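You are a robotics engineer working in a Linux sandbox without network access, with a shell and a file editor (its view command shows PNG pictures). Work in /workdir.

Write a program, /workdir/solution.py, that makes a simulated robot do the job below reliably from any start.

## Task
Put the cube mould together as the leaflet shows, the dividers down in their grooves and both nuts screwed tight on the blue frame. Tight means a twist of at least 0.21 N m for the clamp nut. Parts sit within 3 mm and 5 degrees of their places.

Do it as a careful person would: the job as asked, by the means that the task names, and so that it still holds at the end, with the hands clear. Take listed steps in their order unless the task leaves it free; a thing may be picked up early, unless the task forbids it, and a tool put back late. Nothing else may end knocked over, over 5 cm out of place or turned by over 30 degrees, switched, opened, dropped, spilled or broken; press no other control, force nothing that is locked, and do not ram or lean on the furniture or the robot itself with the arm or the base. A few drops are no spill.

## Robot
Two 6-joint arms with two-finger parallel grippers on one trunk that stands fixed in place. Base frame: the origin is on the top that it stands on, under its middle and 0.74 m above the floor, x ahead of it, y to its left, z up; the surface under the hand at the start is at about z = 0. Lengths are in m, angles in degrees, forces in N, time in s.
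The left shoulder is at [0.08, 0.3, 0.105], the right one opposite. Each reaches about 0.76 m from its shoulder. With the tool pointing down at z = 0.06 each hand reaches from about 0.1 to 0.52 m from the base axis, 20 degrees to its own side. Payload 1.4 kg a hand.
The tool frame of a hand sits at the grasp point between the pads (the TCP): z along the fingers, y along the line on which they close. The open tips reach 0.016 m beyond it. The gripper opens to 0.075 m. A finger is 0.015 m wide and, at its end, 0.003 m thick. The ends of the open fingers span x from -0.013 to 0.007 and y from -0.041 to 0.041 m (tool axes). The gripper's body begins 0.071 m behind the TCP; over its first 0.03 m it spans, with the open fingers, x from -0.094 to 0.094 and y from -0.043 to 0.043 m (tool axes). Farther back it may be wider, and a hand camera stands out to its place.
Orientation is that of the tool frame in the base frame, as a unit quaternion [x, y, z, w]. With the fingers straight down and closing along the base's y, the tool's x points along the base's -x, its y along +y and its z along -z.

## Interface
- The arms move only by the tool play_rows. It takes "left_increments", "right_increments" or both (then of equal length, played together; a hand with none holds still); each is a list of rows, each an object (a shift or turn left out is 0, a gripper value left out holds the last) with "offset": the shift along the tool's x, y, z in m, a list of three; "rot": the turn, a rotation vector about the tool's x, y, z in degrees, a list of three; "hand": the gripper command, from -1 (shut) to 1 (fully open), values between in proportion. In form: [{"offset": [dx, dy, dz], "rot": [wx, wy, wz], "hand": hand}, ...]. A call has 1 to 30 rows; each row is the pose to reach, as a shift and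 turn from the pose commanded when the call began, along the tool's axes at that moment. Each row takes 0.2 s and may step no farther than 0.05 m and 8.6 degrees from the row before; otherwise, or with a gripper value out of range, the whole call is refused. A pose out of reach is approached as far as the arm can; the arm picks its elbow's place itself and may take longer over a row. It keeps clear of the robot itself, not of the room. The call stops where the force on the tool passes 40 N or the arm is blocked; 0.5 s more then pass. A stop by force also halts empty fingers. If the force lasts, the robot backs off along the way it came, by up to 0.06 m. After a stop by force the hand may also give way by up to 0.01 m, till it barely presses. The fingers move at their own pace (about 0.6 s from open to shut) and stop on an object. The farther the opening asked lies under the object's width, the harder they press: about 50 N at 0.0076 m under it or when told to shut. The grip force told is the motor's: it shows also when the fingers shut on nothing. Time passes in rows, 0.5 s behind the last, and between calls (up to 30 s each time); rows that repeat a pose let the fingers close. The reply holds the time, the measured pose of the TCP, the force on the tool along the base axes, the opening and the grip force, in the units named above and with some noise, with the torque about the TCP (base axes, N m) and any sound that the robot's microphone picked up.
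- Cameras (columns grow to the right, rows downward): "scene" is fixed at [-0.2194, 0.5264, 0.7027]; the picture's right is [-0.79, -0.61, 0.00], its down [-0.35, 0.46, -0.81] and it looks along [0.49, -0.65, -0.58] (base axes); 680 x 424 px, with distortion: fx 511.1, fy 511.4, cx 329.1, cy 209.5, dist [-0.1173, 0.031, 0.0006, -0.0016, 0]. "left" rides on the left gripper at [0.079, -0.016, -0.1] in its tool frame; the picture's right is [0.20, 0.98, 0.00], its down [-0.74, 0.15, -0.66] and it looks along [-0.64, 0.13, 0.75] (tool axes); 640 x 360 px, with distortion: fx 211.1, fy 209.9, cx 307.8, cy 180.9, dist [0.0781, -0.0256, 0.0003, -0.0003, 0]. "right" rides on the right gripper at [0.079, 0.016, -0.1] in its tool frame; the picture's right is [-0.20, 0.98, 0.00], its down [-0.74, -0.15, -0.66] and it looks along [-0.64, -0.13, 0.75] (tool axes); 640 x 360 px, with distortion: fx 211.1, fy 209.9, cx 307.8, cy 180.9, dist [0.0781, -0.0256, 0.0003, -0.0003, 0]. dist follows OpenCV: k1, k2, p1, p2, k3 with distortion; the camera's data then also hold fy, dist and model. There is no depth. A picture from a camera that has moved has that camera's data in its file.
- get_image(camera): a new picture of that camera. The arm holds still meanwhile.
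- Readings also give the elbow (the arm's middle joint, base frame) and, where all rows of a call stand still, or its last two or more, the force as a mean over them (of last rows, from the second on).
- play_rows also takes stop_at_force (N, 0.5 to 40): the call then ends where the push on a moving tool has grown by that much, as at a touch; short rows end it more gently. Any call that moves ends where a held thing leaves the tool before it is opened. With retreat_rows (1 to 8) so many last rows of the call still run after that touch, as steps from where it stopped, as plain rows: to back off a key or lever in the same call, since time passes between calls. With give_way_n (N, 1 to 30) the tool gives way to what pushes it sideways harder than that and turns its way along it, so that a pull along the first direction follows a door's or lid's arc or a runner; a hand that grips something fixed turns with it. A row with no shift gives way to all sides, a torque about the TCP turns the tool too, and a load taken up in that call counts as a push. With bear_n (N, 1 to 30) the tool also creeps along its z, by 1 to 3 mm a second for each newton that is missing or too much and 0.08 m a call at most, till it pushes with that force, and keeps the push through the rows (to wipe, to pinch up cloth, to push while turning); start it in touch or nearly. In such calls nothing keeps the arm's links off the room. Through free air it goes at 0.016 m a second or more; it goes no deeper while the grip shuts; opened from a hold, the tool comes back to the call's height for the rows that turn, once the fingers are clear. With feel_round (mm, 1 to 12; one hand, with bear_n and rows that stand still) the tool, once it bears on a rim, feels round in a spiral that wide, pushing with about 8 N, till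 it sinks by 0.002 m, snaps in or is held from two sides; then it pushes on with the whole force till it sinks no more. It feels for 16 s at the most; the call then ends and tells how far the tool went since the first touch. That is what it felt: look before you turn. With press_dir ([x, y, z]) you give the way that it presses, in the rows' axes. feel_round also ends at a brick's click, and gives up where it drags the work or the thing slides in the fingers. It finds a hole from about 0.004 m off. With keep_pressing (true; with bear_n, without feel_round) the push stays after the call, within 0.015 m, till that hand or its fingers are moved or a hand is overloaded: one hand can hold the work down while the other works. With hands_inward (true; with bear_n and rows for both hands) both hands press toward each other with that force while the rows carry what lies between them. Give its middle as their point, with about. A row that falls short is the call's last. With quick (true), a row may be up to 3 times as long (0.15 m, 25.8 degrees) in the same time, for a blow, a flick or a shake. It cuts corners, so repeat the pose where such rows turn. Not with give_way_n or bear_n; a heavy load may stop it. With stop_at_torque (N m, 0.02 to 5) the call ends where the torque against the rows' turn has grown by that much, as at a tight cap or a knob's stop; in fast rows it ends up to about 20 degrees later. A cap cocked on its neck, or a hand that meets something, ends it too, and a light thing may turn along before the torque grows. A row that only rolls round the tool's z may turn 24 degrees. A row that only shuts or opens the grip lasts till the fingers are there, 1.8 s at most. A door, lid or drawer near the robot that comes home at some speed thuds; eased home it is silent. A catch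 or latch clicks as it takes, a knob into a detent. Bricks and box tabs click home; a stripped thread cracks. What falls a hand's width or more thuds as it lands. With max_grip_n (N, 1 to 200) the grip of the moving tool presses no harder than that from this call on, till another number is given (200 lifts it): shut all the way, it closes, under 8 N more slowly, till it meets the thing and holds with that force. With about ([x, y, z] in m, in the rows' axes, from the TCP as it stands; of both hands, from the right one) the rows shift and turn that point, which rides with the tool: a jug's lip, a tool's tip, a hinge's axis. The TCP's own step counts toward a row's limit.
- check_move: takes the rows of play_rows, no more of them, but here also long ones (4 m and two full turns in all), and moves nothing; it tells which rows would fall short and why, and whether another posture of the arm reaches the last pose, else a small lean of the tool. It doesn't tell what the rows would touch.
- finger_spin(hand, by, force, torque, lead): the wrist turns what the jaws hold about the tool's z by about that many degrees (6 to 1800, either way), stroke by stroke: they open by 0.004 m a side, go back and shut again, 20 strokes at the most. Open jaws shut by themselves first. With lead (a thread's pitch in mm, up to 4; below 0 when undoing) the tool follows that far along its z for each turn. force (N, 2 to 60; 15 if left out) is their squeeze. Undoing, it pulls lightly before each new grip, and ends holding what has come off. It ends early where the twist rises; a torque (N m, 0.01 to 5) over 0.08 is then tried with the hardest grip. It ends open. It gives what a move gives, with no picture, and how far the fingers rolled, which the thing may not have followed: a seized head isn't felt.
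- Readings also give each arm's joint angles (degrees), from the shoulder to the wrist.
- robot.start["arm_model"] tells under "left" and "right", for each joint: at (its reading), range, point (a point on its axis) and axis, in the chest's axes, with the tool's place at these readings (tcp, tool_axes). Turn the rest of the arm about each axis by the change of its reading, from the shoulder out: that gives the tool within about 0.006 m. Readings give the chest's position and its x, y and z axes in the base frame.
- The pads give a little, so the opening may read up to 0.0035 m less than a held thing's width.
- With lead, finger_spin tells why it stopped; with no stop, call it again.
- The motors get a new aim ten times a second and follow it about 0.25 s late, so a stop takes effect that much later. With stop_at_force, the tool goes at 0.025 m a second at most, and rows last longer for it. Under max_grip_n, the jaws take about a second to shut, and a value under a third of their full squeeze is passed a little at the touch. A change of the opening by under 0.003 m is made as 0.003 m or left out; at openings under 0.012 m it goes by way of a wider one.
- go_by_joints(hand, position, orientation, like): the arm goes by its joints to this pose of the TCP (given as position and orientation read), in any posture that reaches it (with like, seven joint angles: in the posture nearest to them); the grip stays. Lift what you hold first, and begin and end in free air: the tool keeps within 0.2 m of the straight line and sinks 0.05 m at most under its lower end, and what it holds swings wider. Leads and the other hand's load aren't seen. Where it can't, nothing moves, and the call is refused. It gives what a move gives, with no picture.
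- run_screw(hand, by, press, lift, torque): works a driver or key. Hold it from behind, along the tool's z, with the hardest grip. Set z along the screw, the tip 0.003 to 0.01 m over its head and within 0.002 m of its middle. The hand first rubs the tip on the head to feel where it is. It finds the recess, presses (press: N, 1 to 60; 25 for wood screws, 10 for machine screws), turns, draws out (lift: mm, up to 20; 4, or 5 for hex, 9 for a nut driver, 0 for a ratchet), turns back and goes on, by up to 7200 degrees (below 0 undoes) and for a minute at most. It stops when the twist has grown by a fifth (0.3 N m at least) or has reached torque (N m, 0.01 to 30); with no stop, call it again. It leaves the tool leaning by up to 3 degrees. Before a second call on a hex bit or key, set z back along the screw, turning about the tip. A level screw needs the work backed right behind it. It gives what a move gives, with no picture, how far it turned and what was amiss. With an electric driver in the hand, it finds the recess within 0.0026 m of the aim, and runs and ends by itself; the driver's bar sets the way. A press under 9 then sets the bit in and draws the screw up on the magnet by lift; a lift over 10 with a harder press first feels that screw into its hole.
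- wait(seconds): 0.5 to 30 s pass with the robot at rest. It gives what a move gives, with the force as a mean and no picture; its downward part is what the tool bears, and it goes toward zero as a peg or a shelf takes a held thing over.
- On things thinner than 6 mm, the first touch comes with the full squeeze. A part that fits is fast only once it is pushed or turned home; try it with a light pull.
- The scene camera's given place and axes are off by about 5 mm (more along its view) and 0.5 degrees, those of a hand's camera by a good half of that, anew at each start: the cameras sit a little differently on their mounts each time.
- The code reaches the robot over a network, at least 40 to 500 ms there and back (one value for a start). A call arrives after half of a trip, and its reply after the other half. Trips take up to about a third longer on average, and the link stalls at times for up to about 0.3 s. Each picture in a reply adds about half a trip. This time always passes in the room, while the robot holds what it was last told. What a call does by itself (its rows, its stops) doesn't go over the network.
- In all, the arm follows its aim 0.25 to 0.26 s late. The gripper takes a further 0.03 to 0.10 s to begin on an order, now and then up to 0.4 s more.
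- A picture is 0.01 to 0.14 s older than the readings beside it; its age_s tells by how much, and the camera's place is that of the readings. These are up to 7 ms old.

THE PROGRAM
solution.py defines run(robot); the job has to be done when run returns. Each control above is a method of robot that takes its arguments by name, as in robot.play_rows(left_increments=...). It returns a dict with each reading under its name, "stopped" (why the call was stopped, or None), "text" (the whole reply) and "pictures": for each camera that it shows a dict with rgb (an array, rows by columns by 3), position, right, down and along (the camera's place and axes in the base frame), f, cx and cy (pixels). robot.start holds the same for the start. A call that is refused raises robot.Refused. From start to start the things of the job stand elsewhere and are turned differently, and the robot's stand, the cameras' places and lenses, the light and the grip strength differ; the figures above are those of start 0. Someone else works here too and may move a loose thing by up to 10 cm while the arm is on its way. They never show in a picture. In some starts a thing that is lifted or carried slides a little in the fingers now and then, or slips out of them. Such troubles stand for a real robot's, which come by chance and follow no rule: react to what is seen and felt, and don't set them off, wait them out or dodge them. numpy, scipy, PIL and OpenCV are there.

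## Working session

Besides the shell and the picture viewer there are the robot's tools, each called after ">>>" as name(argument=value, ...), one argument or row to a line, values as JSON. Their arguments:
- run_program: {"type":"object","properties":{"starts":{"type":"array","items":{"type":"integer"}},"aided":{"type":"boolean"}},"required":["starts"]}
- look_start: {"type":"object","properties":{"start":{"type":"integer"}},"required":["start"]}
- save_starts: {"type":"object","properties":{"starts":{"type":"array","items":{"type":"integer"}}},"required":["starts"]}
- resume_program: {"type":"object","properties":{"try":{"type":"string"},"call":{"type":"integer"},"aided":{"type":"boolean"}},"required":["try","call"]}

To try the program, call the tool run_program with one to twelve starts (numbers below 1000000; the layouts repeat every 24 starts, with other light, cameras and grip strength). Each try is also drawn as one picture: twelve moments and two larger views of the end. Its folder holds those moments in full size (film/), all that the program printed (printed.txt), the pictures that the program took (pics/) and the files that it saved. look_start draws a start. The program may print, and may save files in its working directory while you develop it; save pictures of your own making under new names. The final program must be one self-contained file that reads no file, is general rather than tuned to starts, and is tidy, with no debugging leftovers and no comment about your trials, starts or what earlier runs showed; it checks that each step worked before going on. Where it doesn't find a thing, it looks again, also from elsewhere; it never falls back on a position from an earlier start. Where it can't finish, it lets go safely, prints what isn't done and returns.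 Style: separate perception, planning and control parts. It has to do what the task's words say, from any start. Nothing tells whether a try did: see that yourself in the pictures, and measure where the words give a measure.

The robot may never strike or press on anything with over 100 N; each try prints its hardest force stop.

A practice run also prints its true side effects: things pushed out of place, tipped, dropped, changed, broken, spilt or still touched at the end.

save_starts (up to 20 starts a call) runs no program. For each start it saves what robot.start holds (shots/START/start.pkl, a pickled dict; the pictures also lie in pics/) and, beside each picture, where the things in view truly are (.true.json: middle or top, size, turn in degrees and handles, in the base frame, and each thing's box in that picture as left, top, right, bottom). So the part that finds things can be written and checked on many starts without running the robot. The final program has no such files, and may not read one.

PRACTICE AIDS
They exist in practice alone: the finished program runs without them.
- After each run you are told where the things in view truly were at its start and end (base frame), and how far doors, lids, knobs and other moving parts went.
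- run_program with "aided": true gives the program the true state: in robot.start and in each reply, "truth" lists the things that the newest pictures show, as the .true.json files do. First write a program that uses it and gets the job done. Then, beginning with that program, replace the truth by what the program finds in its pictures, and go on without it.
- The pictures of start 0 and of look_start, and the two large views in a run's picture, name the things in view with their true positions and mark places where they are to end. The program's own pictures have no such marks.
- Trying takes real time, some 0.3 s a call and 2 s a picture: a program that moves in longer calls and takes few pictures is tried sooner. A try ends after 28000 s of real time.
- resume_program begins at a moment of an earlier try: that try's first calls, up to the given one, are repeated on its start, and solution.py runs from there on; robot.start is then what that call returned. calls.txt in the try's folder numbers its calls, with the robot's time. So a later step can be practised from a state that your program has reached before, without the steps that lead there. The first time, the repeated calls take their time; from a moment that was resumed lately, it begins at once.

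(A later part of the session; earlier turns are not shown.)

```bash
cd /workdir; cat src/d_search.py src/e_planning.py
```

```text
# ======================================================================================
# Perception: finding things on the table
# ======================================================================================

CELL = 4 * MM
WOOD, DARK, LIGHT, BLUE, BRASS = 1, 2, 4, 8, 16
COLOURS = {BASE: DARK, FRAME: BLUE, HOLDER: DARK, WALL: LIGHT, NUT: DARK, DIVIDER: BRASS}
TABLE_X, TABLE_Y = np.arange(-0.24, 1.0, CELL), np.arange(-0.92, 0.88, CELL)
GOOD_SCORE = 0.45
TWO_WAYS = (WALL, BASE, HOLDER)


def lattice(xs, ys):
    return np.stack(np.meshgrid(xs, ys, indexing="ij"), axis=-1).reshape(-1, 2)


def some(points, count):
    return points[np.random.default_rng(0).permutation(len(points))[:count]]


PATCHES = np.array([middle + lattice(*[np.linspace(-0.08, 0.08, 5)] * 2)
                    for middle in lattice(np.arange(0.06, 0.75, 0.11), np.arange(-0.66, 0.67, 0.11))
                    if min(np.linalg.norm(middle - FOOT[side][:2]) for side in SIDES) < 0.68])


class Probes:
    """Points (x, y) at which certain colours should show.

    They lie at a height. Probes beside a thing face outward, and lie on the table where they face the eye.
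    """

    def __init__(self, points, height, colours, outward=None):
        self.points, self.height, self.colours, self.outward = points, height, colours, outward


class Pattern:
    """How a thing that rests in a certain way looks: probes on it, and probes on the bare table round it."""

    def __init__(self, rest, yaws, on, around):
        self.rest, self.yaws, self.parts = rest, np.array(yaws) * DEG, (on, around)


@functools.cache
def resting_pattern(shape, rolled=(0, 0), load_colours=0):
    """The pattern of a thing that lies turned by these degrees about x and y, with others on it."""
    rotation = turn(np.array([*rolled, 0]) * DEG)
    rest = pose(rotation, -rotation @ shape.solids.centre * (1, 1, 0) - Z * (shape.solids.corners @ rotation[2]).min())
    bodies = sorted((apply(rest, body) for body in shape.solids.bodies), key=lambda body: -body[:, 2].max())
    corners = np.vstack(bodies)
    low, high = corners.min(0) - 0.014, corners.max(0) + 0.014
    points = lattice(np.arange(low[0], high[0], 2 * MM), np.arange(low[1], high[1], 2 * MM))
    (outside, tops, edge_tops, facing) = np.full(len(points), np.inf), *np.zeros((3, len(points)))
    for body in bodies:
        sides = ConvexHull(body[:, :2]).equations
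        distances = points @ sides[:, :2].T + sides[:, 2]
        distance, top = distances.max(1), round(body[:, 2].max(), 3)
        tops[(distance < -4.5 * MM) & (outside > 0)] = top
        nearer = distance < outside - 1e-6
        edge_tops[nearer] = top
        facing[nearer] = (np.arctan2(sides[:, 1], sides[:, 0]) / (45 * DEG)).round()[distances.argmax(1)][nearer] % 8
        outside = np.minimum(outside, distance)
    inner, ring = some(np.flatnonzero(tops), 60), some(np.flatnonzero((outside > 5 * MM) & (outside < 12 * MM)), 60)
    on = [Probes(points[inner[tops[inner] == top]], top, COLOURS[shape] | load_colours) for top in set(tops[inner])]
    around = [Probes(points[ring[(edge_tops[ring] == top) & (facing[ring] == way)]], top, WOOD | load_colours,
                     way * 45 * DEG) for top, way in set(zip(edge_tops[ring], facing[ring]))]
    return Pattern(rest, [0] if shape is NUT and not any(rolled) else range(0, 180, 3), on, around)


@functools.cache
def leaflet_pattern():
    def row(xs, up, colours):
        points = apply(BOARD, [(x, up, 0) for x in xs])
        return Probes(points[:, :2], points[0, 2], colours)
    across, picture = np.linspace(-0.2, 0.2, 11), np.linspace(0.07, 0.185, 10)
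    paper = [row(across, 0.01, LIGHT), row(across[[0, 1, 2, 3, 5, 6, 10]], 0.128, LIGHT), row(across[6:], 0.275, LIGHT)]
    ink = [row(picture, 0.042, DARK | BLUE), row(picture, 0.08, DARK | BLUE),
           row(np.linspace(-0.06, 0.03, 8), 0.07, DARK | BLUE), row(np.linspace(-0.175, -0.115, 5), 0.185, DARK)]
    return Pattern(np.eye(4), range(0, 360, 3), paper + ink, [Probes(lattice(across, (-0.108, -0.118)), 0.0, WOOD)])


class Overview:
    """A picture laid out over the table, without the parts that the robot and the known things hide."""

    def __init__(self, world, view):
        self.view, self.eye, self.maps = view, world.locate_camera(view)[0], {}
        colours = cv2.GaussianBlur(view.colours, (0, 0), 0.6)
        light = colours.mean(2)
        cool = (colours[..., 2] - colours[..., 0]) / (light + 0.05)
        self.kinds = np.select([cool > 0.8, cool < -0.3, light < 0.36, cool < 0.18, light < 0.7],
                               [BLUE, BRASS, DARK, WOOD, DARK], LIGHT)
        pixels = lattice(np.arange(1, view.size[0], 3.0), np.arange(1, view.size[1], 3.0))
        rays = view.rays(pixels) @ self.eye[:3, :3].T
        points = self.eye[:3, 3] + rays * self.eye[2, 3] / np.maximum(-rays[:, 2:], 0.05)
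        clear = ~world.hidden(view, self.eye, points, margin=3 * MM) & (-unit(rays)[:, 2] > 0.25)
        clear = clear.reshape(len(np.unique(pixels[:, 0])), -1).T
        self.clear = cv2.resize(clear.astype(np.float32), tuple(view.size))

    def sample(self, image, cells, height=0.0):
        """What an image holds at these cells (rows, columns, x and y) of a level plane."""
        points = np.c_[cells.reshape(-1, 2), np.full(cells.size // 2, height)]
        pixels = self.view.project(apply(inverse(self.eye), points)).astype(np.float32)
        return cv2.remap(image, pixels.reshape(cells.shape), None, cv2.INTER_LINEAR)

    def shows(self, patches):
        """Which patches of the table show almost whole, and from near enough."""
        near = np.linalg.norm(patches.mean(1) - self.eye[:2, 3], axis=1) < 0.0022 * self.view.focal[0]
        return near & (self.sample(self.clear, patches).mean(1) > 0.85)

    def evidence(self, height, colours, outward=None):
        """A map of the table: 1 where these colours show, negative where others do, and 0 where nothing does."""
        key = height, colours, outward
        if key not in self.maps and outward is None:
            image = np.where(self.kinds & colours, 1, -1.5).astype(np.float32) * self.clear
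            self.maps[key] = self.sample(image, lattice(TABLE_X, TABLE_Y).reshape(len(TABLE_X), -1, 2), height)
        elif key not in self.maps:
            x, y = np.cos(outward * DEG), np.sin(outward * DEG)
            beyond = (TABLE_X[:, None] - self.eye[0, 3]) * x + (TABLE_Y - self.eye[1, 3]) * y > 0
            self.maps[key] = np.where(beyond, self.evidence(height, colours), self.evidence(0.0, colours))
        return self.maps[key]

    def places(self, pattern, count=3):
        """The scores and the poses at which a pattern fits best."""
        border = int(max(np.hypot(*probes.points.T).max() for part in pattern.parts for probes in part) / CELL) + 2
        rows, columns = len(TABLE_X) - 2 * border, len(TABLE_Y) - 2 * border
        best, yaws = np.zeros((2, rows, columns), np.float32)
        for yaw in pattern.yaws:
            score = np.ones_like(best)
            for part in pattern.parts:
                total = np.zeros_like(best)
                for probes in part:
                    outward = None if probes.outward is None else round((probes.outward + yaw) / DEG / 15) % 24 * 15
                    evidence = self.evidence(probes.height, probes.colours, outward)
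                    for row, column in (probes.points @ turn(Z * yaw)[:2, :2].T / CELL).round().astype(int) + border:
                        total += evidence[row:row + rows, column:column + columns]
                score *= np.maximum(total, 0) / sum(len(probes.points) for probes in part)
            yaws[score > best] = yaw
            best = np.maximum(best, score)
        for _ in range(count):
            row, column = np.unravel_index(best.argmax(), best.shape)
            if best[row, column] < GOOD_SCORE ** 2:
                break
            yield (np.sqrt(best[row, column]),
                   flat_pose(TABLE_X[row + border], TABLE_Y[column + border], yaws[row, column]) @ pattern.rest)
            best[max(row - 3, 0):row + 4, max(column - 3, 0):column + 4] = 0


def pattern_of(world, thing):
    if thing.shape is LEAFLET:
        return leaflet_pattern()
    return resting_pattern(thing.shape, (0, 0), sum({COLOURS[member.shape] for member in world.family(thing)[1:]}))


def agreement(matches):
    """The share of the expected edges that show; it counts for less where few are expected."""
    return sum(match.agreeing.sum() for match in matches) / max(15, sum(len(match.edges) for match in matches))


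def refuted(matches):
    """Whether a picture speaks against the poses of these things."""
    return sum(len(match.edges) for match in matches) >= 10 and agreement(matches) < 0.5


def well_seen(world, view, thing):
    """Whether a picture shows most of a thing, from near."""
    eye, points = world.locate_camera(view)[0], apply(world.pose(thing), some(thing.shape.edges[:, :3], 60))
    shown = view.contains(view.project(apply(inverse(eye), points))) & ~world.hidden(view, eye, points, world.family(thing))
    sight = eye[:3, 3] - points.mean(0)
    if thing.shape is LEAFLET:
        return shown.mean() > 0.7
    return shown.mean() > 0.85 and np.linalg.norm(sight) < 0.36 and unit(sight)[2] > 0.6


def spot(world, view, thing, guess=None):
    """Looks for a thing on the table in one picture, also near a guessed pose. Tells whether it was found."""
    thing.lost = True
    overview, before = Overview(world, view), world.snapshot()
    places = [(score, place, 0.0) for score, place in overview.places(pattern_of(world, thing))]
    if guess is not None:
        places.append((0.72, guess, 0.04))
    best, chosen = 0.0, before
    for (score, place, bonus), half_turns in itertools.product(places, range(1 + (thing.shape in TWO_WAYS))):
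        world.put(thing, None, pose(turn(Z * np.pi * half_turns) @ place[:3, :3], place[:3, 3]), resting(40, 15))
        pixel = np.linalg.norm(overview.eye[:3, 3] - place[:3, 3]) / view.focal[0]
        share = agreement(world.observe(view, world.family(thing), np.clip(0.014 / pixel, 7, 22)))
        if score * share > 0.45 and share + bonus + 0.1 * score - 0.005 * half_turns > best:
            best, chosen = share + bonus + 0.1 * score - 0.005 * half_turns, world.snapshot()
        world.restore(before)
    world.restore(chosen)
    return not thing.lost
# ======================================================================================
# Planning: free space and routes
# ======================================================================================

LIMIT_ROOM = 2.5 * DEG
FAR = 0.04
TRAVEL_ROOM = 0.014


class Space:
    """What one arm, with a given opening and its load, has to keep clear of."""

    def __init__(self, world, side, gap, ignored=()):
        self.world, self.side = world, side
        things = [thing for thing in world.things if thing not in ignored]
        self.hand = np.vstack([hand_balls(side, gap)] + [moved_balls(world.local_pose(thing), thing.shape.balls)
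                                                         for thing in things if thing.parent == side])
        obstacles = [(thing.shape.solids, world.pose(thing), np.clip(1.5 * world.doubt(thing.root, side) - 5 * MM, 0, 0.03))
                     for thing in things if thing.parent != side]
        obstacles += [(solids, np.eye(4), 0.0) for solids in (TRUNK, *PEDESTALS.values())]
        self.obstacles = [(solids, inverse(frame), margin) for solids, frame, margin in obstacles]
        self.lows = np.array([apply(frame, solids.corners).min(0) - FAR - margin for solids, frame, margin in obstacles])
        self.highs = np.array([apply(frame, solids.corners).max(0) + FAR + margin for solids, frame, margin in obstacles])
        other = other_side(side)
        self.other_arm = arm_balls(world.true_frames(other, world.joints[other]))

    def clearance(self, joints, travelling=True):
        """The least distance of the arm from anything, up to FAR. At work it may come close to the table."""
        frames = self.world.true_frames(self.side, joints)
        hand, links = moved_balls(frames[-1], self.hand), link_balls(frames)
        least = min(FAR, (hand[:, 2] - hand[:, 3]).min() - (self.world.floor if travelling else -TRAVEL_ROOM))
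        for rows in (hand, links):
            low, high = (rows[:, :3] - rows[:, 3:]).min(0), (rows[:, :3] + rows[:, 3:]).max(0)
            for index in np.flatnonzero(((low < self.highs) & (high > self.lows)).all(1)):
                solids, local, margin = self.obstacles[index]
                if rows is hand or solids is not PEDESTALS[self.side]:
                    least = solids.clearance(moved_balls(local, rows), least + margin) - margin
        least = min(least, ball_gap(hand, links[:UPPER_ARM_BALLS]))
        if travelling:
            least = min(least, ball_gap(np.vstack([hand[::4], links]), self.other_arm) - 0.02)
        return least

    def passable(self, start, end, rooms):
        """Whether the straight way in joint space is free; the room asked for may be less at its ends."""
        length = travel_length(start, end)
        count = int(length / 0.012) + 2
        for index in sorted(range(1, count), key=lambda index: -(index & -index)):
            share = index / count
            wanted = min(TRAVEL_ROOM, rooms[0] + 0.08 * share * length, rooms[1] + 0.08 * (1 - share) * length)
            if self.clearance(start + share * (end - start)) < wanted:
                return False
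        return True

    def route(self, start, goal):
        """Joint angles to pass through from start to goal, or None. Two trees of free ways grow till they meet."""
        trees = [[([end], self.clearance(end) - 1.5 * MM)] for end in (start, goal)]
        if self.passable(start, goal, [tree[0][1] for tree in trees]):
            return [goal]
        for via in self.detours(start, goal):
            room = self.clearance(via)
            if room < TRAVEL_ROOM + 2 * MM:
                continue
            ways = []
            for tree in trees:
                nearest = tree[:1] + sorted(tree[1:], key=lambda branch: travel_length(branch[0][-1], via))[:2]
                way = next((way + [via] for way, last in nearest if self.passable(way[-1], via, (last, room))), None)
                if way:
                    tree.append((way, room))
                    ways.append(way)
            if len(ways) == 2:
                return ways[0][1:] + ways[1][-2::-1]
        return None

    def detours(self, start, goal):
        """Postures above and nearer than the two ends, the shortest detours first, and then folded ones."""
        random = np.random.default_rng(0)
        vias = []
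        for share in random.choice([0.0, 0.5, 1.0], 400):
            tool = arm_frames(self.side, start + share * (goal - start))[-1]
            outward = unit((tool[:3, 3] - FOOT[self.side]) * (1, 1, 0))
            size = random.uniform(0.1, 1)
            shift = Z * random.uniform(0.03, 0.16) - outward * random.uniform(0, 0.16) + random.normal(0, 0.025, 3)
            lean = np.cross(outward, Z) * random.uniform(-0.1, 0.6) + Z * random.normal(0, 0.4)
            via = arm_joints(self.side, pose(turn(lean * size ** 2) @ tool[:3, :3], tool[:3, 3] + shift * size))
            if joint_room(via) > LIMIT_ROOM:
                vias.append(via)
        vias.sort(key=lambda via: travel_length(start, via) + travel_length(via, goal))
        folded = [np.r_[swing, parked(self.side)[1:5], roll] for swing in np.linspace(start[0], goal[0], 5)
                  for roll in (start[5], goal[5], 0)]
        return vias[:50] + folded + vias[50:]


def travel_length(start, end):
    """About how far the farthest part of the arm moves between two postures."""
    return np.linalg.norm((end - start) * (0.45, 0.4, 0.35, 0.25, 0.18, 0.14))


def folded(side, swing, lean=5 * DEG):
    """A posture with the hand high up and close to the arm's foot."""
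    outward = turn(Z * swing)
    return arm_joints(side, pose(outward @ turn(-Y * lean) @ DOWN, FOOT[side] + outward @ (0.2, 0, 0.185)))


def parked(side):
    """The posture in which an arm waits, turned away from the work."""
    return folded(side, np.sign(FOOT[side][1]) * 75 * DEG)


# ======================================================================================
# Planning: where to look from
# ======================================================================================

def viewpoints(world, side, points, distances, random):
    """Free postures from which the hand's camera sees the points, the most telling and nearest first."""
    middle, rated = points.mean(0), []
    swing = np.arctan2(*(middle - FOOT[side])[1::-1])
    mount = MOUNT[side]
    blockers = [(PALM, np.eye(4))] + [(FINGER, finger) for finger in finger_poses(world.gaps[side])]
    blockers += [(thing.shape.solids, world.local_pose(thing)) for thing in world.things if thing.parent == side]
    for _ in range(700):
        lean, yaw, roll = random.uniform((-10, -25, -115), (55, 25, 115)) * DEG
        rotation = turn(Z * swing) @ turn(-Y * lean) @ turn(X * yaw) @ turn(Z * roll) @ DOWN
        sight = mount[:3, :3] @ unit(np.array([random.uniform(-0.5, 0.5), random.uniform(-0.55, -0.3), 1]))
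        distance = random.uniform(*distances)
        tool = pose(rotation, middle - rotation @ (mount[:3, 3] + sight * distance))
        joints = world.joints_for(side, tool)
        if joint_room(joints) < LIMIT_ROOM or tool[2, 3] < TIP + world.floor + 0.02:
            continue
        local = apply(inverse(tool), points)
        seen = apply(inverse(mount), local)
        shown = (np.abs(seen[:, :2]) < seen[:, 2:] * (1.3, 0.76)).all(1)
        for solids, frame in blockers:
            shown &= ~solids.hide(apply(inverse(frame), local), apply(inverse(frame), mount[:3, 3]), 3 * MM)
        steepness = -(rotation @ sight)[2]
        rated.append((0.5 * travel_length(world.joints[side], joints) + distance - shown.mean() - 0.8 * steepness, joints))
    space = Space(world, side, world.gaps[side])
    return (joints for _, joints in sorted(rated, key=lambda entry: entry[0]) if space.clearance(joints) >= 0.02)


def nearest_side(position):
    return min(SIDES, key=lambda side: np.linalg.norm(position - FOOT[side]))


# ======================================================================================
# Planning: grasps and transfers
# ======================================================================================

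class Grasp:
    """An arm's tool pose in the frame of a thing."""

    def __init__(self, side, tool, cost=0.0):
        self.side, self.tool, self.cost = side, tool, cost


def tool_at(spot, yaw, lean, lowest=1.5 * MM):
    """The tool pose that has a spot between the pads, raised so that the fingers stay above the lowest level."""
    rotation = turn(Z * yaw * DEG) @ turn(Y * lean * DEG) @ DOWN
    tool = pose(rotation, spot + rotation[:, 0] * 3 * MM)
    return raised(tool, max(0.0, lowest - apply(tool, FINGER.corners)[:, 2].min()))


class Handling:
    """How a kind of thing is gripped: where on it, across which width, and how wide the fingers open.

    The thing is the same again when it is turned about z by the symmetry (in degrees).
    """

    def __init__(self, shape, spots, yaws, leans, symmetry, width, opening, release):
        self.width, self.opening, self.release = width, opening, release
        self.turns = [flat_pose(0, 0, yaw * DEG) for yaw in range(0, 360, symmetry)]
        tools = [(tool_at(spot, yaw, lean), cost + (lean / 20) ** 2)
                 for (*spot, cost), yaw, lean in itertools.product(spots, yaws, leans)]
        self.grasps = [Grasp(side, tool, cost) for tool, cost in sorted(tools, key=lambda entry: entry[1]) for side in SIDES
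                       if shape.solids.clearance(moved_balls(tool, WRIST_BALLS), FAR) > 4 * MM]


LEANS = sorted(range(-54, 55, 6), key=abs)
HANDLING = {
    WALL: Handling(WALL, [(x * MM, 0, 0.037, abs(x) / 10) for x in (0, 15, -15, 30, -30, 55, -55)], (0, 180), LEANS, 360,
                   WALL_WIDTH, 0.042, 0.028),
    DIVIDER: Handling(DIVIDER, [(0, 0, 0.048, 0)], [90], LEANS[:11], 180, DIVIDER_THICK, 0.022, 0.014),
    FRAME: Handling(FRAME, [(0, 0.033, 0, 0)], (0, 180), LEANS[:15], 180, 0.016, 0.04, 0.026),
    NUT: Handling(NUT, [(0, 0, 0.02, 0)], [0], LEANS, 20, 2 * NUT_RADIUS, 0.052, 0.042),
}
LIFT = 0.042


def reach_cost(world, side, tools):
    """Grows as these tool poses come near the ends of the arm's reach; infinite beyond."""
    room = np.inf
    for tool in tools:
        room = min(room, joint_room(world.joints_for(side, tool)))
        if room < 1.5 * DEG:
            return np.inf
    return 2 * max(0.0, 1 - room / (12 * DEG)) ** 3


def crowding_cost(space, tools):
    """Grows as the arm comes near other things at these tool poses; infinite where it would touch them."""
    least = min(space.clearance(space.world.joints_for(space.side, tool), travelling=False) for tool in tools)
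    return np.inf if least < 0.5 * MM else 4 * max(0.0, 1 - least / 0.008) ** 3


class Station:
    """A pose at which a thing is taken up or set down, relative to a parent, and the height to come from."""

    def __init__(self, planner, parent, local, gap, rise=LIFT):
        self.planner, self.parent, self.local, self.gap, self.rise = planner, parent, local, gap, rise
        self.frame = planner.world.pose(parent) @ local
        self.options, self.rating = functools.cache(self.options), functools.cache(self.rating)

    def tools(self, grasp, variant, shares):
        return [raised(self.frame @ variant @ grasp.tool, share * self.rise) for share in shares]

    def options(self, grasp):
        """The reach costs of a grasp for the thing's equal turns that are in reach, the least first."""
        costs = [(reach_cost(self.planner.world, grasp.side, self.tools(grasp, variant, (1, 0))), variant)
                 for variant in self.planner.handling.turns]
        return sorted((entry for entry in costs if entry[0] < np.inf), key=lambda entry: entry[0])

    def bound(self, grasp):
        return self.options(grasp)[0][0] if self.options(grasp) else np.inf

    def rating(self, grasp):
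        """The whole cost of a grasp here, and the turn of the thing that goes with it."""
        best = np.inf, None
        for cost, variant in self.options(grasp):
            if cost < best[0]:
                cost += crowding_cost(self.planner.space(grasp.side, self.gap), self.tools(grasp, variant, (0, 0.5, 1)))
                best = min(best, (cost, variant), key=lambda entry: entry[0])
        return best


class Transfer:
    """One arm's way of taking a thing from a station (None if it is in the hand) to another."""

    def __init__(self, thing, grasp, start, goal):
        self.thing, self.grasp, self.goal = thing, grasp, goal
        start_cost, self.start_turn = start.rating(grasp) if start else (0.0, None)
        goal_cost, self.goal_turn = goal.rating(grasp) if start_cost < np.inf else (np.inf, None)
        self.cost = grasp.cost + start_cost + goal_cost


def some_of(grasps):
    return list(itertools.islice(grasps, 16))


class Planner:
    """Plans how one thing gets to a goal, directly or by way of a free spot on the table."""

    def __init__(self, world, thing):
        self.world, self.thing, self.handling = world, thing, HANDLING[thing.shape]
        self.space = functools.cache(lambda side, gap: Space(world, side, gap, [thing]))
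        if thing.parent in SIDES:
            self.start, self.grasps = None, [Grasp(thing.parent, inverse(world.local_pose(thing)))]
        else:
            self.start = Station(self, thing.parent, world.local_pose(thing), self.handling.opening)
            self.grasps = self.handling.grasps

    def station(self, parent, local, rise=LIFT):
        return Station(self, parent, local, self.handling.release, rise)

    def between(self, grasps, start, goals):
        """The cheapest transfer from the start to one of the goals, or None."""
        best, least = None, np.inf
        for grasp, goal in itertools.product(grasps, goals):
            if grasp.cost < least and grasp.cost + goal.bound(grasp) + (start.bound(grasp) if start else 0) < least:
                transfer = Transfer(self.thing, grasp, start, goal)
                if transfer.cost < least:
                    best, least = transfer, transfer.cost
        return best

    def direct(self, goals):
        return self.between(self.grasps, self.start, goals)

    def staged(self, goals, table, most=np.inf):
        """The first of two transfers that cost less than the most, or None; table is a free region of the top."""
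        onward = some_of(grasp for grasp in self.handling.grasps if any(goal.rating(grasp)[0] < np.inf for goal in goals))
        grasps = some_of(grasp for grasp in self.grasps if not self.start or self.start.rating(grasp)[0] < np.inf)
        best, found = None, 0
        for frame in self.free_spots(table) if onward and grasps else []:
            first = self.between(grasps, self.start, [self.station(None, frame)])
            second = first and self.between(onward, Station(self, None, frame, self.handling.opening), goals)
            if second and first.cost + second.cost < most:
                best, most = first, first.cost + second.cost
            found += bool(second)
            if found >= 25:
                break
        return best

    def free_spots(self, table):
        """Poses on the table with room round them, in a mixed order."""
        random, shape = np.random.default_rng(0), self.thing.shape
        obstacles = self.space(SIDES[0], self.handling.opening).obstacles
        low, high = table.low[:2], table.high[:2]
        for x, y, yaw in random.uniform((*low, -np.pi), (*high, np.pi), (4000, 3)):
            frame = flat_pose(x, y, yaw)
            if min(np.hypot(*(frame[:2, 3] - FOOT[side][:2])) for side in SIDES) > 0.45:
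                continue
            if table.distance(apply(frame, shape.solids.corners)).max() > 0.02:
                continue
            if all(solids.clearance(moved_balls(local @ frame, shape.balls), FAR) > 0.022 for solids, local, _ in obstacles):
                yield frame


def plan_next(world, things, parent, places, table):
    """The transfer to begin with, to get the things to the places, and its place (None for the table)."""
    planners = [Planner(world, thing) for thing in things]
    goals = [[planner.station(parent, place.local, place.approach) for place in places] for planner in planners]
    direct = [[planner.direct([goal]) for goal in row] for planner, row in zip(planners, goals)]
    costs = np.array([[min(transfer.cost, 8.0) if transfer else 8.0 for transfer in row] for row in direct])
    for row, column in sorted(zip(*linear_sum_assignment(costs)), key=lambda pair: costs[pair]):
        transfer = direct[row][column]
        if things[row].shape is not DIVIDER and costs[row, column] > 2.5:
            staging = planners[row].staged(goals[row], table, transfer.cost - 1.5 if transfer else np.inf)
            if staging:
                return staging, None
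        if transfer:
            return transfer, places[column]
    return None, None


def plan_strokes(world, nut, seat, step):
    """The arm that can turn a nut farthest in one stroke, and its tool poses in the frame of the nut's seat."""
    best, count = (0.0, None, []), round(2 * np.pi / step)
    spaces = {side: Space(world, side, HANDLING[NUT].release, [nut]) for side in SIDES}
    for lean, side in itertools.product(LEANS, SIDES):
        if 1 - abs(lean) / 60 < best[0]:
            break
        tools = [flat_pose(0, 0, -index * step) @ tool_at(Z * 0.02, 0, lean, 4 * MM) for index in range(count)]
        free = [reach_cost(world, side, [seat @ tool]) < 0.8 and crowding_cost(spaces[side], [seat @ tool]) < 2
                for tool in tools]
        for first in (index for index in range(count) if free[index] and not free[index - 1]):
            length = next(length for length in range(count) if not free[(first + length) % count])
            stroke = [tools[(first + index) % count] for index in range(length)]
            merit = min(length * step / (230 * DEG), 1) * (1 - abs(lean) / 60)
            if merit > best[0] and length >= 6 and stroke_entry(world, side, seat, stroke) is not None:
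                best = merit, side, stroke
    return best[1:]


def stroke_entry(world, side, seat, stroke):
    """The index of the first tool pose of a stroke that the hand can come down to from above, or None."""
    space = Space(world, side, HANDLING[NUT].release)
    for index, tool in enumerate(stroke):
        hover = raised(seat @ tool, 0.03)
        if reach_cost(world, side, [hover]) < np.inf and crowding_cost(space, [hover]) < 0.5:
            return index
    return None
```

```bash
cd /workdir; cat src/f_arm.py; sed -n 1,250p src/g_job.py
```

```text
# ======================================================================================
# Control: one arm
# ======================================================================================

ROW_SHIFT, ROW_TURN, MOST_ROWS = 0.04, 8 * DEG, 30
SIDEWAYS = np.array([1, 1, 0, 0, 0, 1])


class Trouble(Exception):
    """A step did not go as planned."""


class NoRoute(Trouble):
    """An arm has no free way to where it should go."""


class Failure(Exception):
    """The job cannot be finished."""


class Arm:
    """Moves one arm. It keeps the pose last commanded (the aim), which has to lead the soft arm by its sag."""

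    def __init__(self, robot, world, side):
        self.robot, self.world, self.side = robot, world, side
        self.skew, self.sag = np.zeros(6), np.zeros(6)
        self.note(robot.start)
        self.aim = self.measured

    def note(self, reply):
        self.measured = pose(Rotation.from_quat(reply[f"{self.side}_orientation"]).as_matrix(),
                             reply[f"{self.side}_position"])
        self.force = np.array(reply[f"{self.side}_ft_force"])
        self.moment = np.array(reply[f"{self.side}_moment"])
        self.world.gaps[self.side] = reply[f"{self.side}_finger_gap"]
        self.world.note_joints(self.side, arm_joints(self.side, self.measured) + self.skew)

    @property
    def gap(self):
        return self.world.gaps[self.side]

    @property
    def joints(self):
        return self.world.joints[self.side]

    @property
    def tool(self):
        """Where the tool really is."""
        return self.world.pose(self.side)

    @property
    def load(self):
        """The thing in the hand, or None."""
        return next((thing for thing in self.world.things if thing.parent == self.side), None)

    def tool_for(self, frame):
        """The tool pose that has the thing in the hand at this pose."""
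        return frame @ inverse(self.world.local_pose(self.load))

    def look(self):
        view = self.world.view(self.side, self.robot.get_image(camera=self.side)["pictures"][self.side])
        self.skew = view.joints - arm_joints(self.side, self.measured)
        return view

    def play(self, aims, opening=None, **options):
        """Goes through the aims, one to a row, with rows in between where a step is too long."""
        aims = [aim for start, end in itertools.pairwise([self.aim] + aims) for aim in line(start, end, ROW_SHIFT)]
        grip = {} if opening is None else {"hand": float(np.clip(2 * opening / FULL_GAP - 1, -1, 1))}
        for first in range(0, len(aims), MOST_ROWS):
            batch = aims[first:first + MOST_ROWS]
            steps = [inverse(self.aim) @ aim for aim in batch]
            rows = [{"offset": step[:3, 3].tolist(), "rot": (turn_of(step) / DEG).tolist(), **grip} for step in steps]
            reply = self.robot.play_rows(**{f"{self.side}_increments": rows}, **options)
            self.note(reply)
            self.aim = batch[-1]
            if reply["stopped"] or "out of reach" in reply["text"]:
                self.aim = self.measured
                raise Trouble(f"the {self.side} arm was stopped: {reply['stopped'] or 'out of reach'}")

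    def grip(self, opening, **options):
        self.play([self.aim] * 4, opening, **options)

    def aim_at(self, joints):
        return displaced(arm_frames(self.side, joints - self.skew)[-1], self.sag)

    def aim_for(self, tool):
        """The aim that brings the tool really to this pose."""
        joints = self.world.joints_for(self.side, tool)
        if joint_room(joints) < 0.5 * DEG:
            raise Trouble(f"the {self.side} arm cannot reach there")
        return self.aim_at(joints)

    def follow(self, route, opening=None):
        """Goes through postures, straight in joint space, easing into each."""
        aims, start = [self.aim], self.joints
        for end in route:
            count = int(travel_length(start, end) / 0.004) + 2
            fine = [self.aim_at(joints) for joints in np.linspace(start, end, count)]
            for index, (here, ahead) in enumerate(itertools.pairwise(fine)):
                shift, angle = separation(aims[-1], ahead)
                easing = min(1.0, (0.25 if end is route[-1] else 0.45) + 0.05 * (count - index))
                if shift > ROW_SHIFT * easing or angle > ROW_TURN * easing:
                    aims.append(here)
            aims.append(fine[-1])
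            start = end
        self.play(aims[1:] + aims[-1:], opening)

    def travel(self, postures, opening=None):
        """Goes to the first of some postures to which there is a free route."""
        space = Space(self.world, self.side, max(self.gap, opening or 0))
        for joints in itertools.islice(postures, 4):
            route = joint_room(joints) > 0 and space.route(self.joints, joints)
            if route:
                return self.follow(route, opening)
        raise NoRoute(f"the {self.side} arm has no free route")

    def rise(self, height):
        """Goes straight up, as far as it can."""
        tools = [raised(self.tool, share * height) for share in np.arange(1, 0, -0.125)]
        self.trace([tool for tool in tools if joint_room(self.world.joints_for(self.side, tool)) > DEG][:1])

    def trace(self, tools, step=0.01, opening=None, **options):
        """Takes the tool straight through these true poses."""
        aims = [self.aim] + [self.aim_for(tool) for tool in tools]
        aims = [aim for start, end in itertools.pairwise(aims) for aim in line(start, end, step)]
        self.play(aims + (aims[-1:] or [self.aim]), opening, **options)

    def allow_for_miss(self, tool, gain=0.8):
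        """Takes the tool's miss of this pose into the sag."""
        self.sag += gain * offset(tool, self.tool)

    def settle(self, tools, tolerance=1.2 * MM, tries=3, step=0.01):
        """Goes through poses in free air and corrects the aim until the tool is really at the last."""
        self.trace(tools, step)
        for _ in range(tries):
            shift, angle = separation(self.tool, tools[-1])
            if shift + 0.03 * angle < tolerance:
                break
            self.allow_for_miss(tools[-1])
            self.trace(tools[-1:])

    def relax(self):
        """Stops pushing or carrying: the aim goes to where the arm is."""
        self.sag = np.zeros(6)
        self.play(line(self.aim, self.measured, 0.006))


def line(start, end, step):
    """Poses along the straight way between two poses, without the first."""
    shift, angle = separation(start, end)
    count = int(max(shift / step, angle / min(ROW_TURN, step * 5))) + 1
    return [blend(start, end, (index + 1) / count) for index in range(count)]


# ======================================================================================
# Control: keeping track of the things
# ======================================================================================

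class Scout:
    """Moves the cameras so as to find the things, to keep their poses known and to calibrate the arms."""

    def __init__(self, robot):
        self.robot, self.world, self.random = robot, World(), np.random.default_rng(1)
        world = self.world
        self.arms = {side: Arm(robot, world, side) for side in SIDES}
        self.leaflet, self.base, _, self.holder, *_ = map(world.add, (LEAFLET, BASE, FRAME, HOLDER, WALL, WALL, NUT, NUT))
        for x in SLOTS:
            world.put(world.add(DIVIDER), self.holder, flat_pose(x, 0, 0, SLOT_FLOOR), spread((0.5, 1.5, 0.2), (0.3, 1.5, 1)))
        self.examined, self.table = set(), None

    @property
    def missing(self):
        return [thing for thing in self.world.listed if thing.lost]

    def park(self, side):
        arm = self.arms[side]
        if travel_length(arm.joints, parked(side)) > 0.03:
            arm.travel([parked(side)] + [folded(side, parked(side)[0] * share) for share in (0.8, 1.2, 0.6)],
                       None if arm.load else FULL_GAP)

    def visit(self, side, postures, opening=None):
        """Takes one arm to one of the postures, with the other one out of the way."""
        self.park(other_side(side))
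        self.arms[side].travel(postures, opening)
        return self.arms[side]

    def view_of(self, points, sides, distances):
        """A picture of some points from the first arm that can take one, or None."""
        for side, farther in itertools.product(sides, (0.0, 0.12)):
            self.park(other_side(side))
            postures = viewpoints(self.world, side, points, np.add(distances, farther), self.random)
            try:
                return self.visit(side, postures).look()
            except NoRoute:
                continue
        return None

    def outline(self, thing):
        return apply(self.world.pose(thing), some(thing.shape.edges[:, :3], 30))

    def survey(self):
        """Finds all things and calibrates both arms."""
        world = self.world
        world.floor = STUD_TOP
        spot(world, world.view("scene", self.robot.start["pictures"]["scene"]), self.leaflet)
        for side, arm in self.arms.items():
            arm.rise(0.03)
            arm.follow([folded(side, arm.joints[0])])
        self.search([self.leaflet, self.base])
        if self.base.lost:
            raise Failure("the mould base is not to be seen")
        world.floor = WALL_TOP
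        for side in SIDES:
            self.calibrate(side)
        self.search(self.missing)
        self.examine()
        self.table = Solids([prism([(0, 0), *np.vstack([self.outline(thing) for thing in world.things])[:, :2]], -1, 1)])

    def calibrate(self, side):
        """Looks at the base from unlike postures, which shows how the arm's joints and camera really sit."""
        world, visited = self.world, []
        self.park(other_side(side))
        for count in range(4):
            postures = []
            for distances in ((0.16, 0.3), (0.25, 0.38), (0.35, 0.55))[count == 0:]:
                postures = postures or list(itertools.islice(
                    viewpoints(world, side, self.outline(self.base), distances, self.random), 12))
            if visited:
                postures.sort(key=lambda joints: -min(np.abs(joints - seen) @ (1, 1, 1, 1, 2, 1) for seen in visited))
            view = self.visit(side, postures).look()
            visited.append(view.joints)
            self.check_base(view, widest=35 if count < 2 else 12)
            world.observe_fingers(view)
            if count >= 2:
                self.take_stock(view)

    def check_base(self, view, others=(), widest=12):
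        """Fits the base with what is on it, and other things, to a picture. Finds the base anew if it has been moved."""
        world, before, was = self.world, self.world.snapshot(), self.world.pose(self.base)
        matches = world.observe(view, [*others, *world.family(self.base)], widest)
        if refuted(matches[len(others):]):
            world.restore(before)
            if not spot(world, view, self.base, was):
                self.search([self.base])
            if others:
                raise Trouble("the mould base is not where it was")
        return matches[:len(others)]

    def take_stock(self, view):
        """Looks for the missing things in a picture, and takes a good look at those that it shows well."""
        world = self.world
        for thing in self.missing:
            spot(world, view, thing)
        for thing in world.things if view.camera in SIDES else []:
            if thing.parent is None and thing is not self.base and thing not in self.examined and well_seen(world, view, thing):
                before = world.snapshot()
                if spot(world, view, thing, world.pose(thing)):
                    self.examined.add(thing)
                else:
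                    world.restore(before)

    def examine(self):
        """Takes a near look at each thing that has only been seen from afar."""
        world = self.world
        for _ in range(16):
            things = [thing for thing in world.things if thing.parent is None and thing not in self.examined | {self.base}]
            if not things:
                break
            thing = min(things, key=lambda thing: world.pose(thing)[1, 3])
            side = nearest_side(world.pose(thing)[:3, 3])
            view = self.view_of(self.outline(thing), (side, other_side(side)), (0.17, 0.3))
            self.examined.add(thing)
            if view:
                before = world.snapshot()
                if spot(world, view, thing, world.pose(thing)):
                    self.take_stock(view)
                elif thing is self.leaflet:
                    world.restore(before)
                else:
                    self.examined.remove(thing)
                    self.search([thing])
        world.floor = 0.0

    def search(self, wanted):
        """Looks for lost things from the scene camera and then patch by patch from the hands, near ones first."""
        world, floor = self.world, self.world.floor
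        if not wanted:
            return
        self.examined -= set(wanted)
        for arm in self.arms.values():
            arm.rise(np.clip(WALL_TOP + 0.02 + TIP - arm.tool[2, 3], 0, None))
        world.floor = max(floor, WALL_TOP)
        for side in SIDES:
            self.park(side)
        views = [world.view("scene", self.robot.get_image(camera="scene")["pictures"]["scene"])]
        self.take_stock(views[0])
        for swing, side in itertools.product((0, -35, 35), SIDES):
            if self.leaflet in wanted and self.leaflet.lost:
                views.append(self.visit(side, [folded(side, swing * DEG, 20 * DEG)]).look())
                self.take_stock(views[-1])
        for _ in range(2):
            patches = PATCHES
            while True:
                sought = [thing for thing in wanted if thing.lost and thing is not self.leaflet]
                for view in views if sought else []:
                    patches = patches[~Overview(world, view).shows(patches)]
                if not sought or not len(patches):
                    break
                last = sought[0].local[:2, 3] if sought[0].local[:2, 3].any() else (0.3, 0.0)
                index = np.linalg.norm(patches.mean(1) - last, axis=1).argmin()
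                points, patches = np.c_[patches[index], np.zeros(patches.shape[1])], np.delete(patches, index, axis=0)
                views = [view for view in [self.view_of(points, [nearest_side(points.mean(0))], (0.24, 0.36))] if view]
                for view in views:
                    self.take_stock(view)
        world.floor = floor


# ======================================================================================
# Control: the job
# ======================================================================================

IN_HAND = spread((3, 0.2, 3), (0.3, 5, 0.3))
SETTLED = spread((0.4, 0.4, 0.25), (0.3, 0.2, 0.3))
UNSETTLED = spread((0.5, 0.5, 3), (1.5, 1.5, 0.4))
STROKE_STEP = 4 * DEG
TIGHT = 0.21


class Place:
    """Where on the base a part belongs, and how far above that its feet first meet their guides."""

    def __init__(self, shape, local, guided, feet, sway):
        self.shape, self.local, self.guided, self.feet, self.sway = shape, local, guided, np.array(feet), sway
        self.approach = guided + (0.018 if shape is DIVIDER else 0.014)
        self.thing = None


def mould_places():
    """The places in the order of the leaflet's steps."""
    def ends(x, y=0):
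        return (x, y, 0), (-x, -y, 0)
    return [[Place(WALL, flat_pose(0, y, yaw, PLATE), PIN_TOP - PLATE, ends(PIN_X), (1.5, 1.5, 0.5))
             for y, yaw in ((PIN_Y, 0), (-PIN_Y, np.pi))],
            [Place(DIVIDER, flat_pose(x, 0, 0, PLATE), WALL_HEIGHT, ends(0, DIVIDER_WIDTH / 2), (2, 0, 0.7)) for x in GROOVES],
            [Place(FRAME, flat_pose(0, 0, 0, WALL_TOP), STUD_TOP - WALL_TOP, ends(STUD_X), (1.5, 1.5, 0.5))],
            [Place(NUT, flat_pose(x, 0, 0, THREAD_START), STUD_TOP - THREAD_START, ends(0), (1.5, 1.5, 3))
             for x in (-STUD_X, STUD_X)]]


class Job(Scout):
    """Puts the mould together."""

    def __init__(self, robot):
        super().__init__(robot)
        self.steps, self.twists = mould_places(), {}

    def work(self):
        self.survey()
        for places in self.steps:
            for _ in places:
                self.persist(lambda: self.mount_one(places), 8)
        self.clamp([place.thing for place in self.steps[-1]])

    def persist(self, action, tries):
        """Repeats an action until it reports success, and clears up after each trouble."""
        reason = "it did not get done"
        for _ in range(tries):
            try:
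                self.recover()
                if action():
                    return
            except Trouble as trouble:
                reason = str(trouble)
                print(f"Trouble: {reason}")
                self.back_off()
        raise Failure(reason)

    def back_off(self):
        """Takes the hands up from their work, and notes a thing that is no longer in a hand."""
        for arm in self.arms.values():
            thing = arm.load
            if thing and arm.gap < HANDLING[thing.shape].width - 4 * MM:
                thing.parent, thing.local, thing.lost = None, self.world.pose(thing), True
            with contextlib.suppress(Trouble):
                if not arm.load and arm.gap < HANDLING[NUT].release:
                    arm.grip(arm.gap + 0.012)
                if arm.tool[2, 3] < 0.13:
                    arm.rise(0.05)

    def recover(self):
        """Finds what has been lost since the survey."""
        if self.missing:
            self.search(self.missing)
            self.examine()
        if self.base.lost:
            raise Failure("the mould base is not to be seen")

    def mount_one(self, places):
        """Does one transfer toward filling these places. Tells whether it filled one."""
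        mounted = [place.thing for place in places]
        things = [thing for thing in self.world.things if thing.shape is places[0].shape and thing not in mounted]
        things = [thing for thing in things if thing.parent in SIDES] or things
        if not things:
            raise Failure(f"a {places[0].shape.name} is not to be seen")
```

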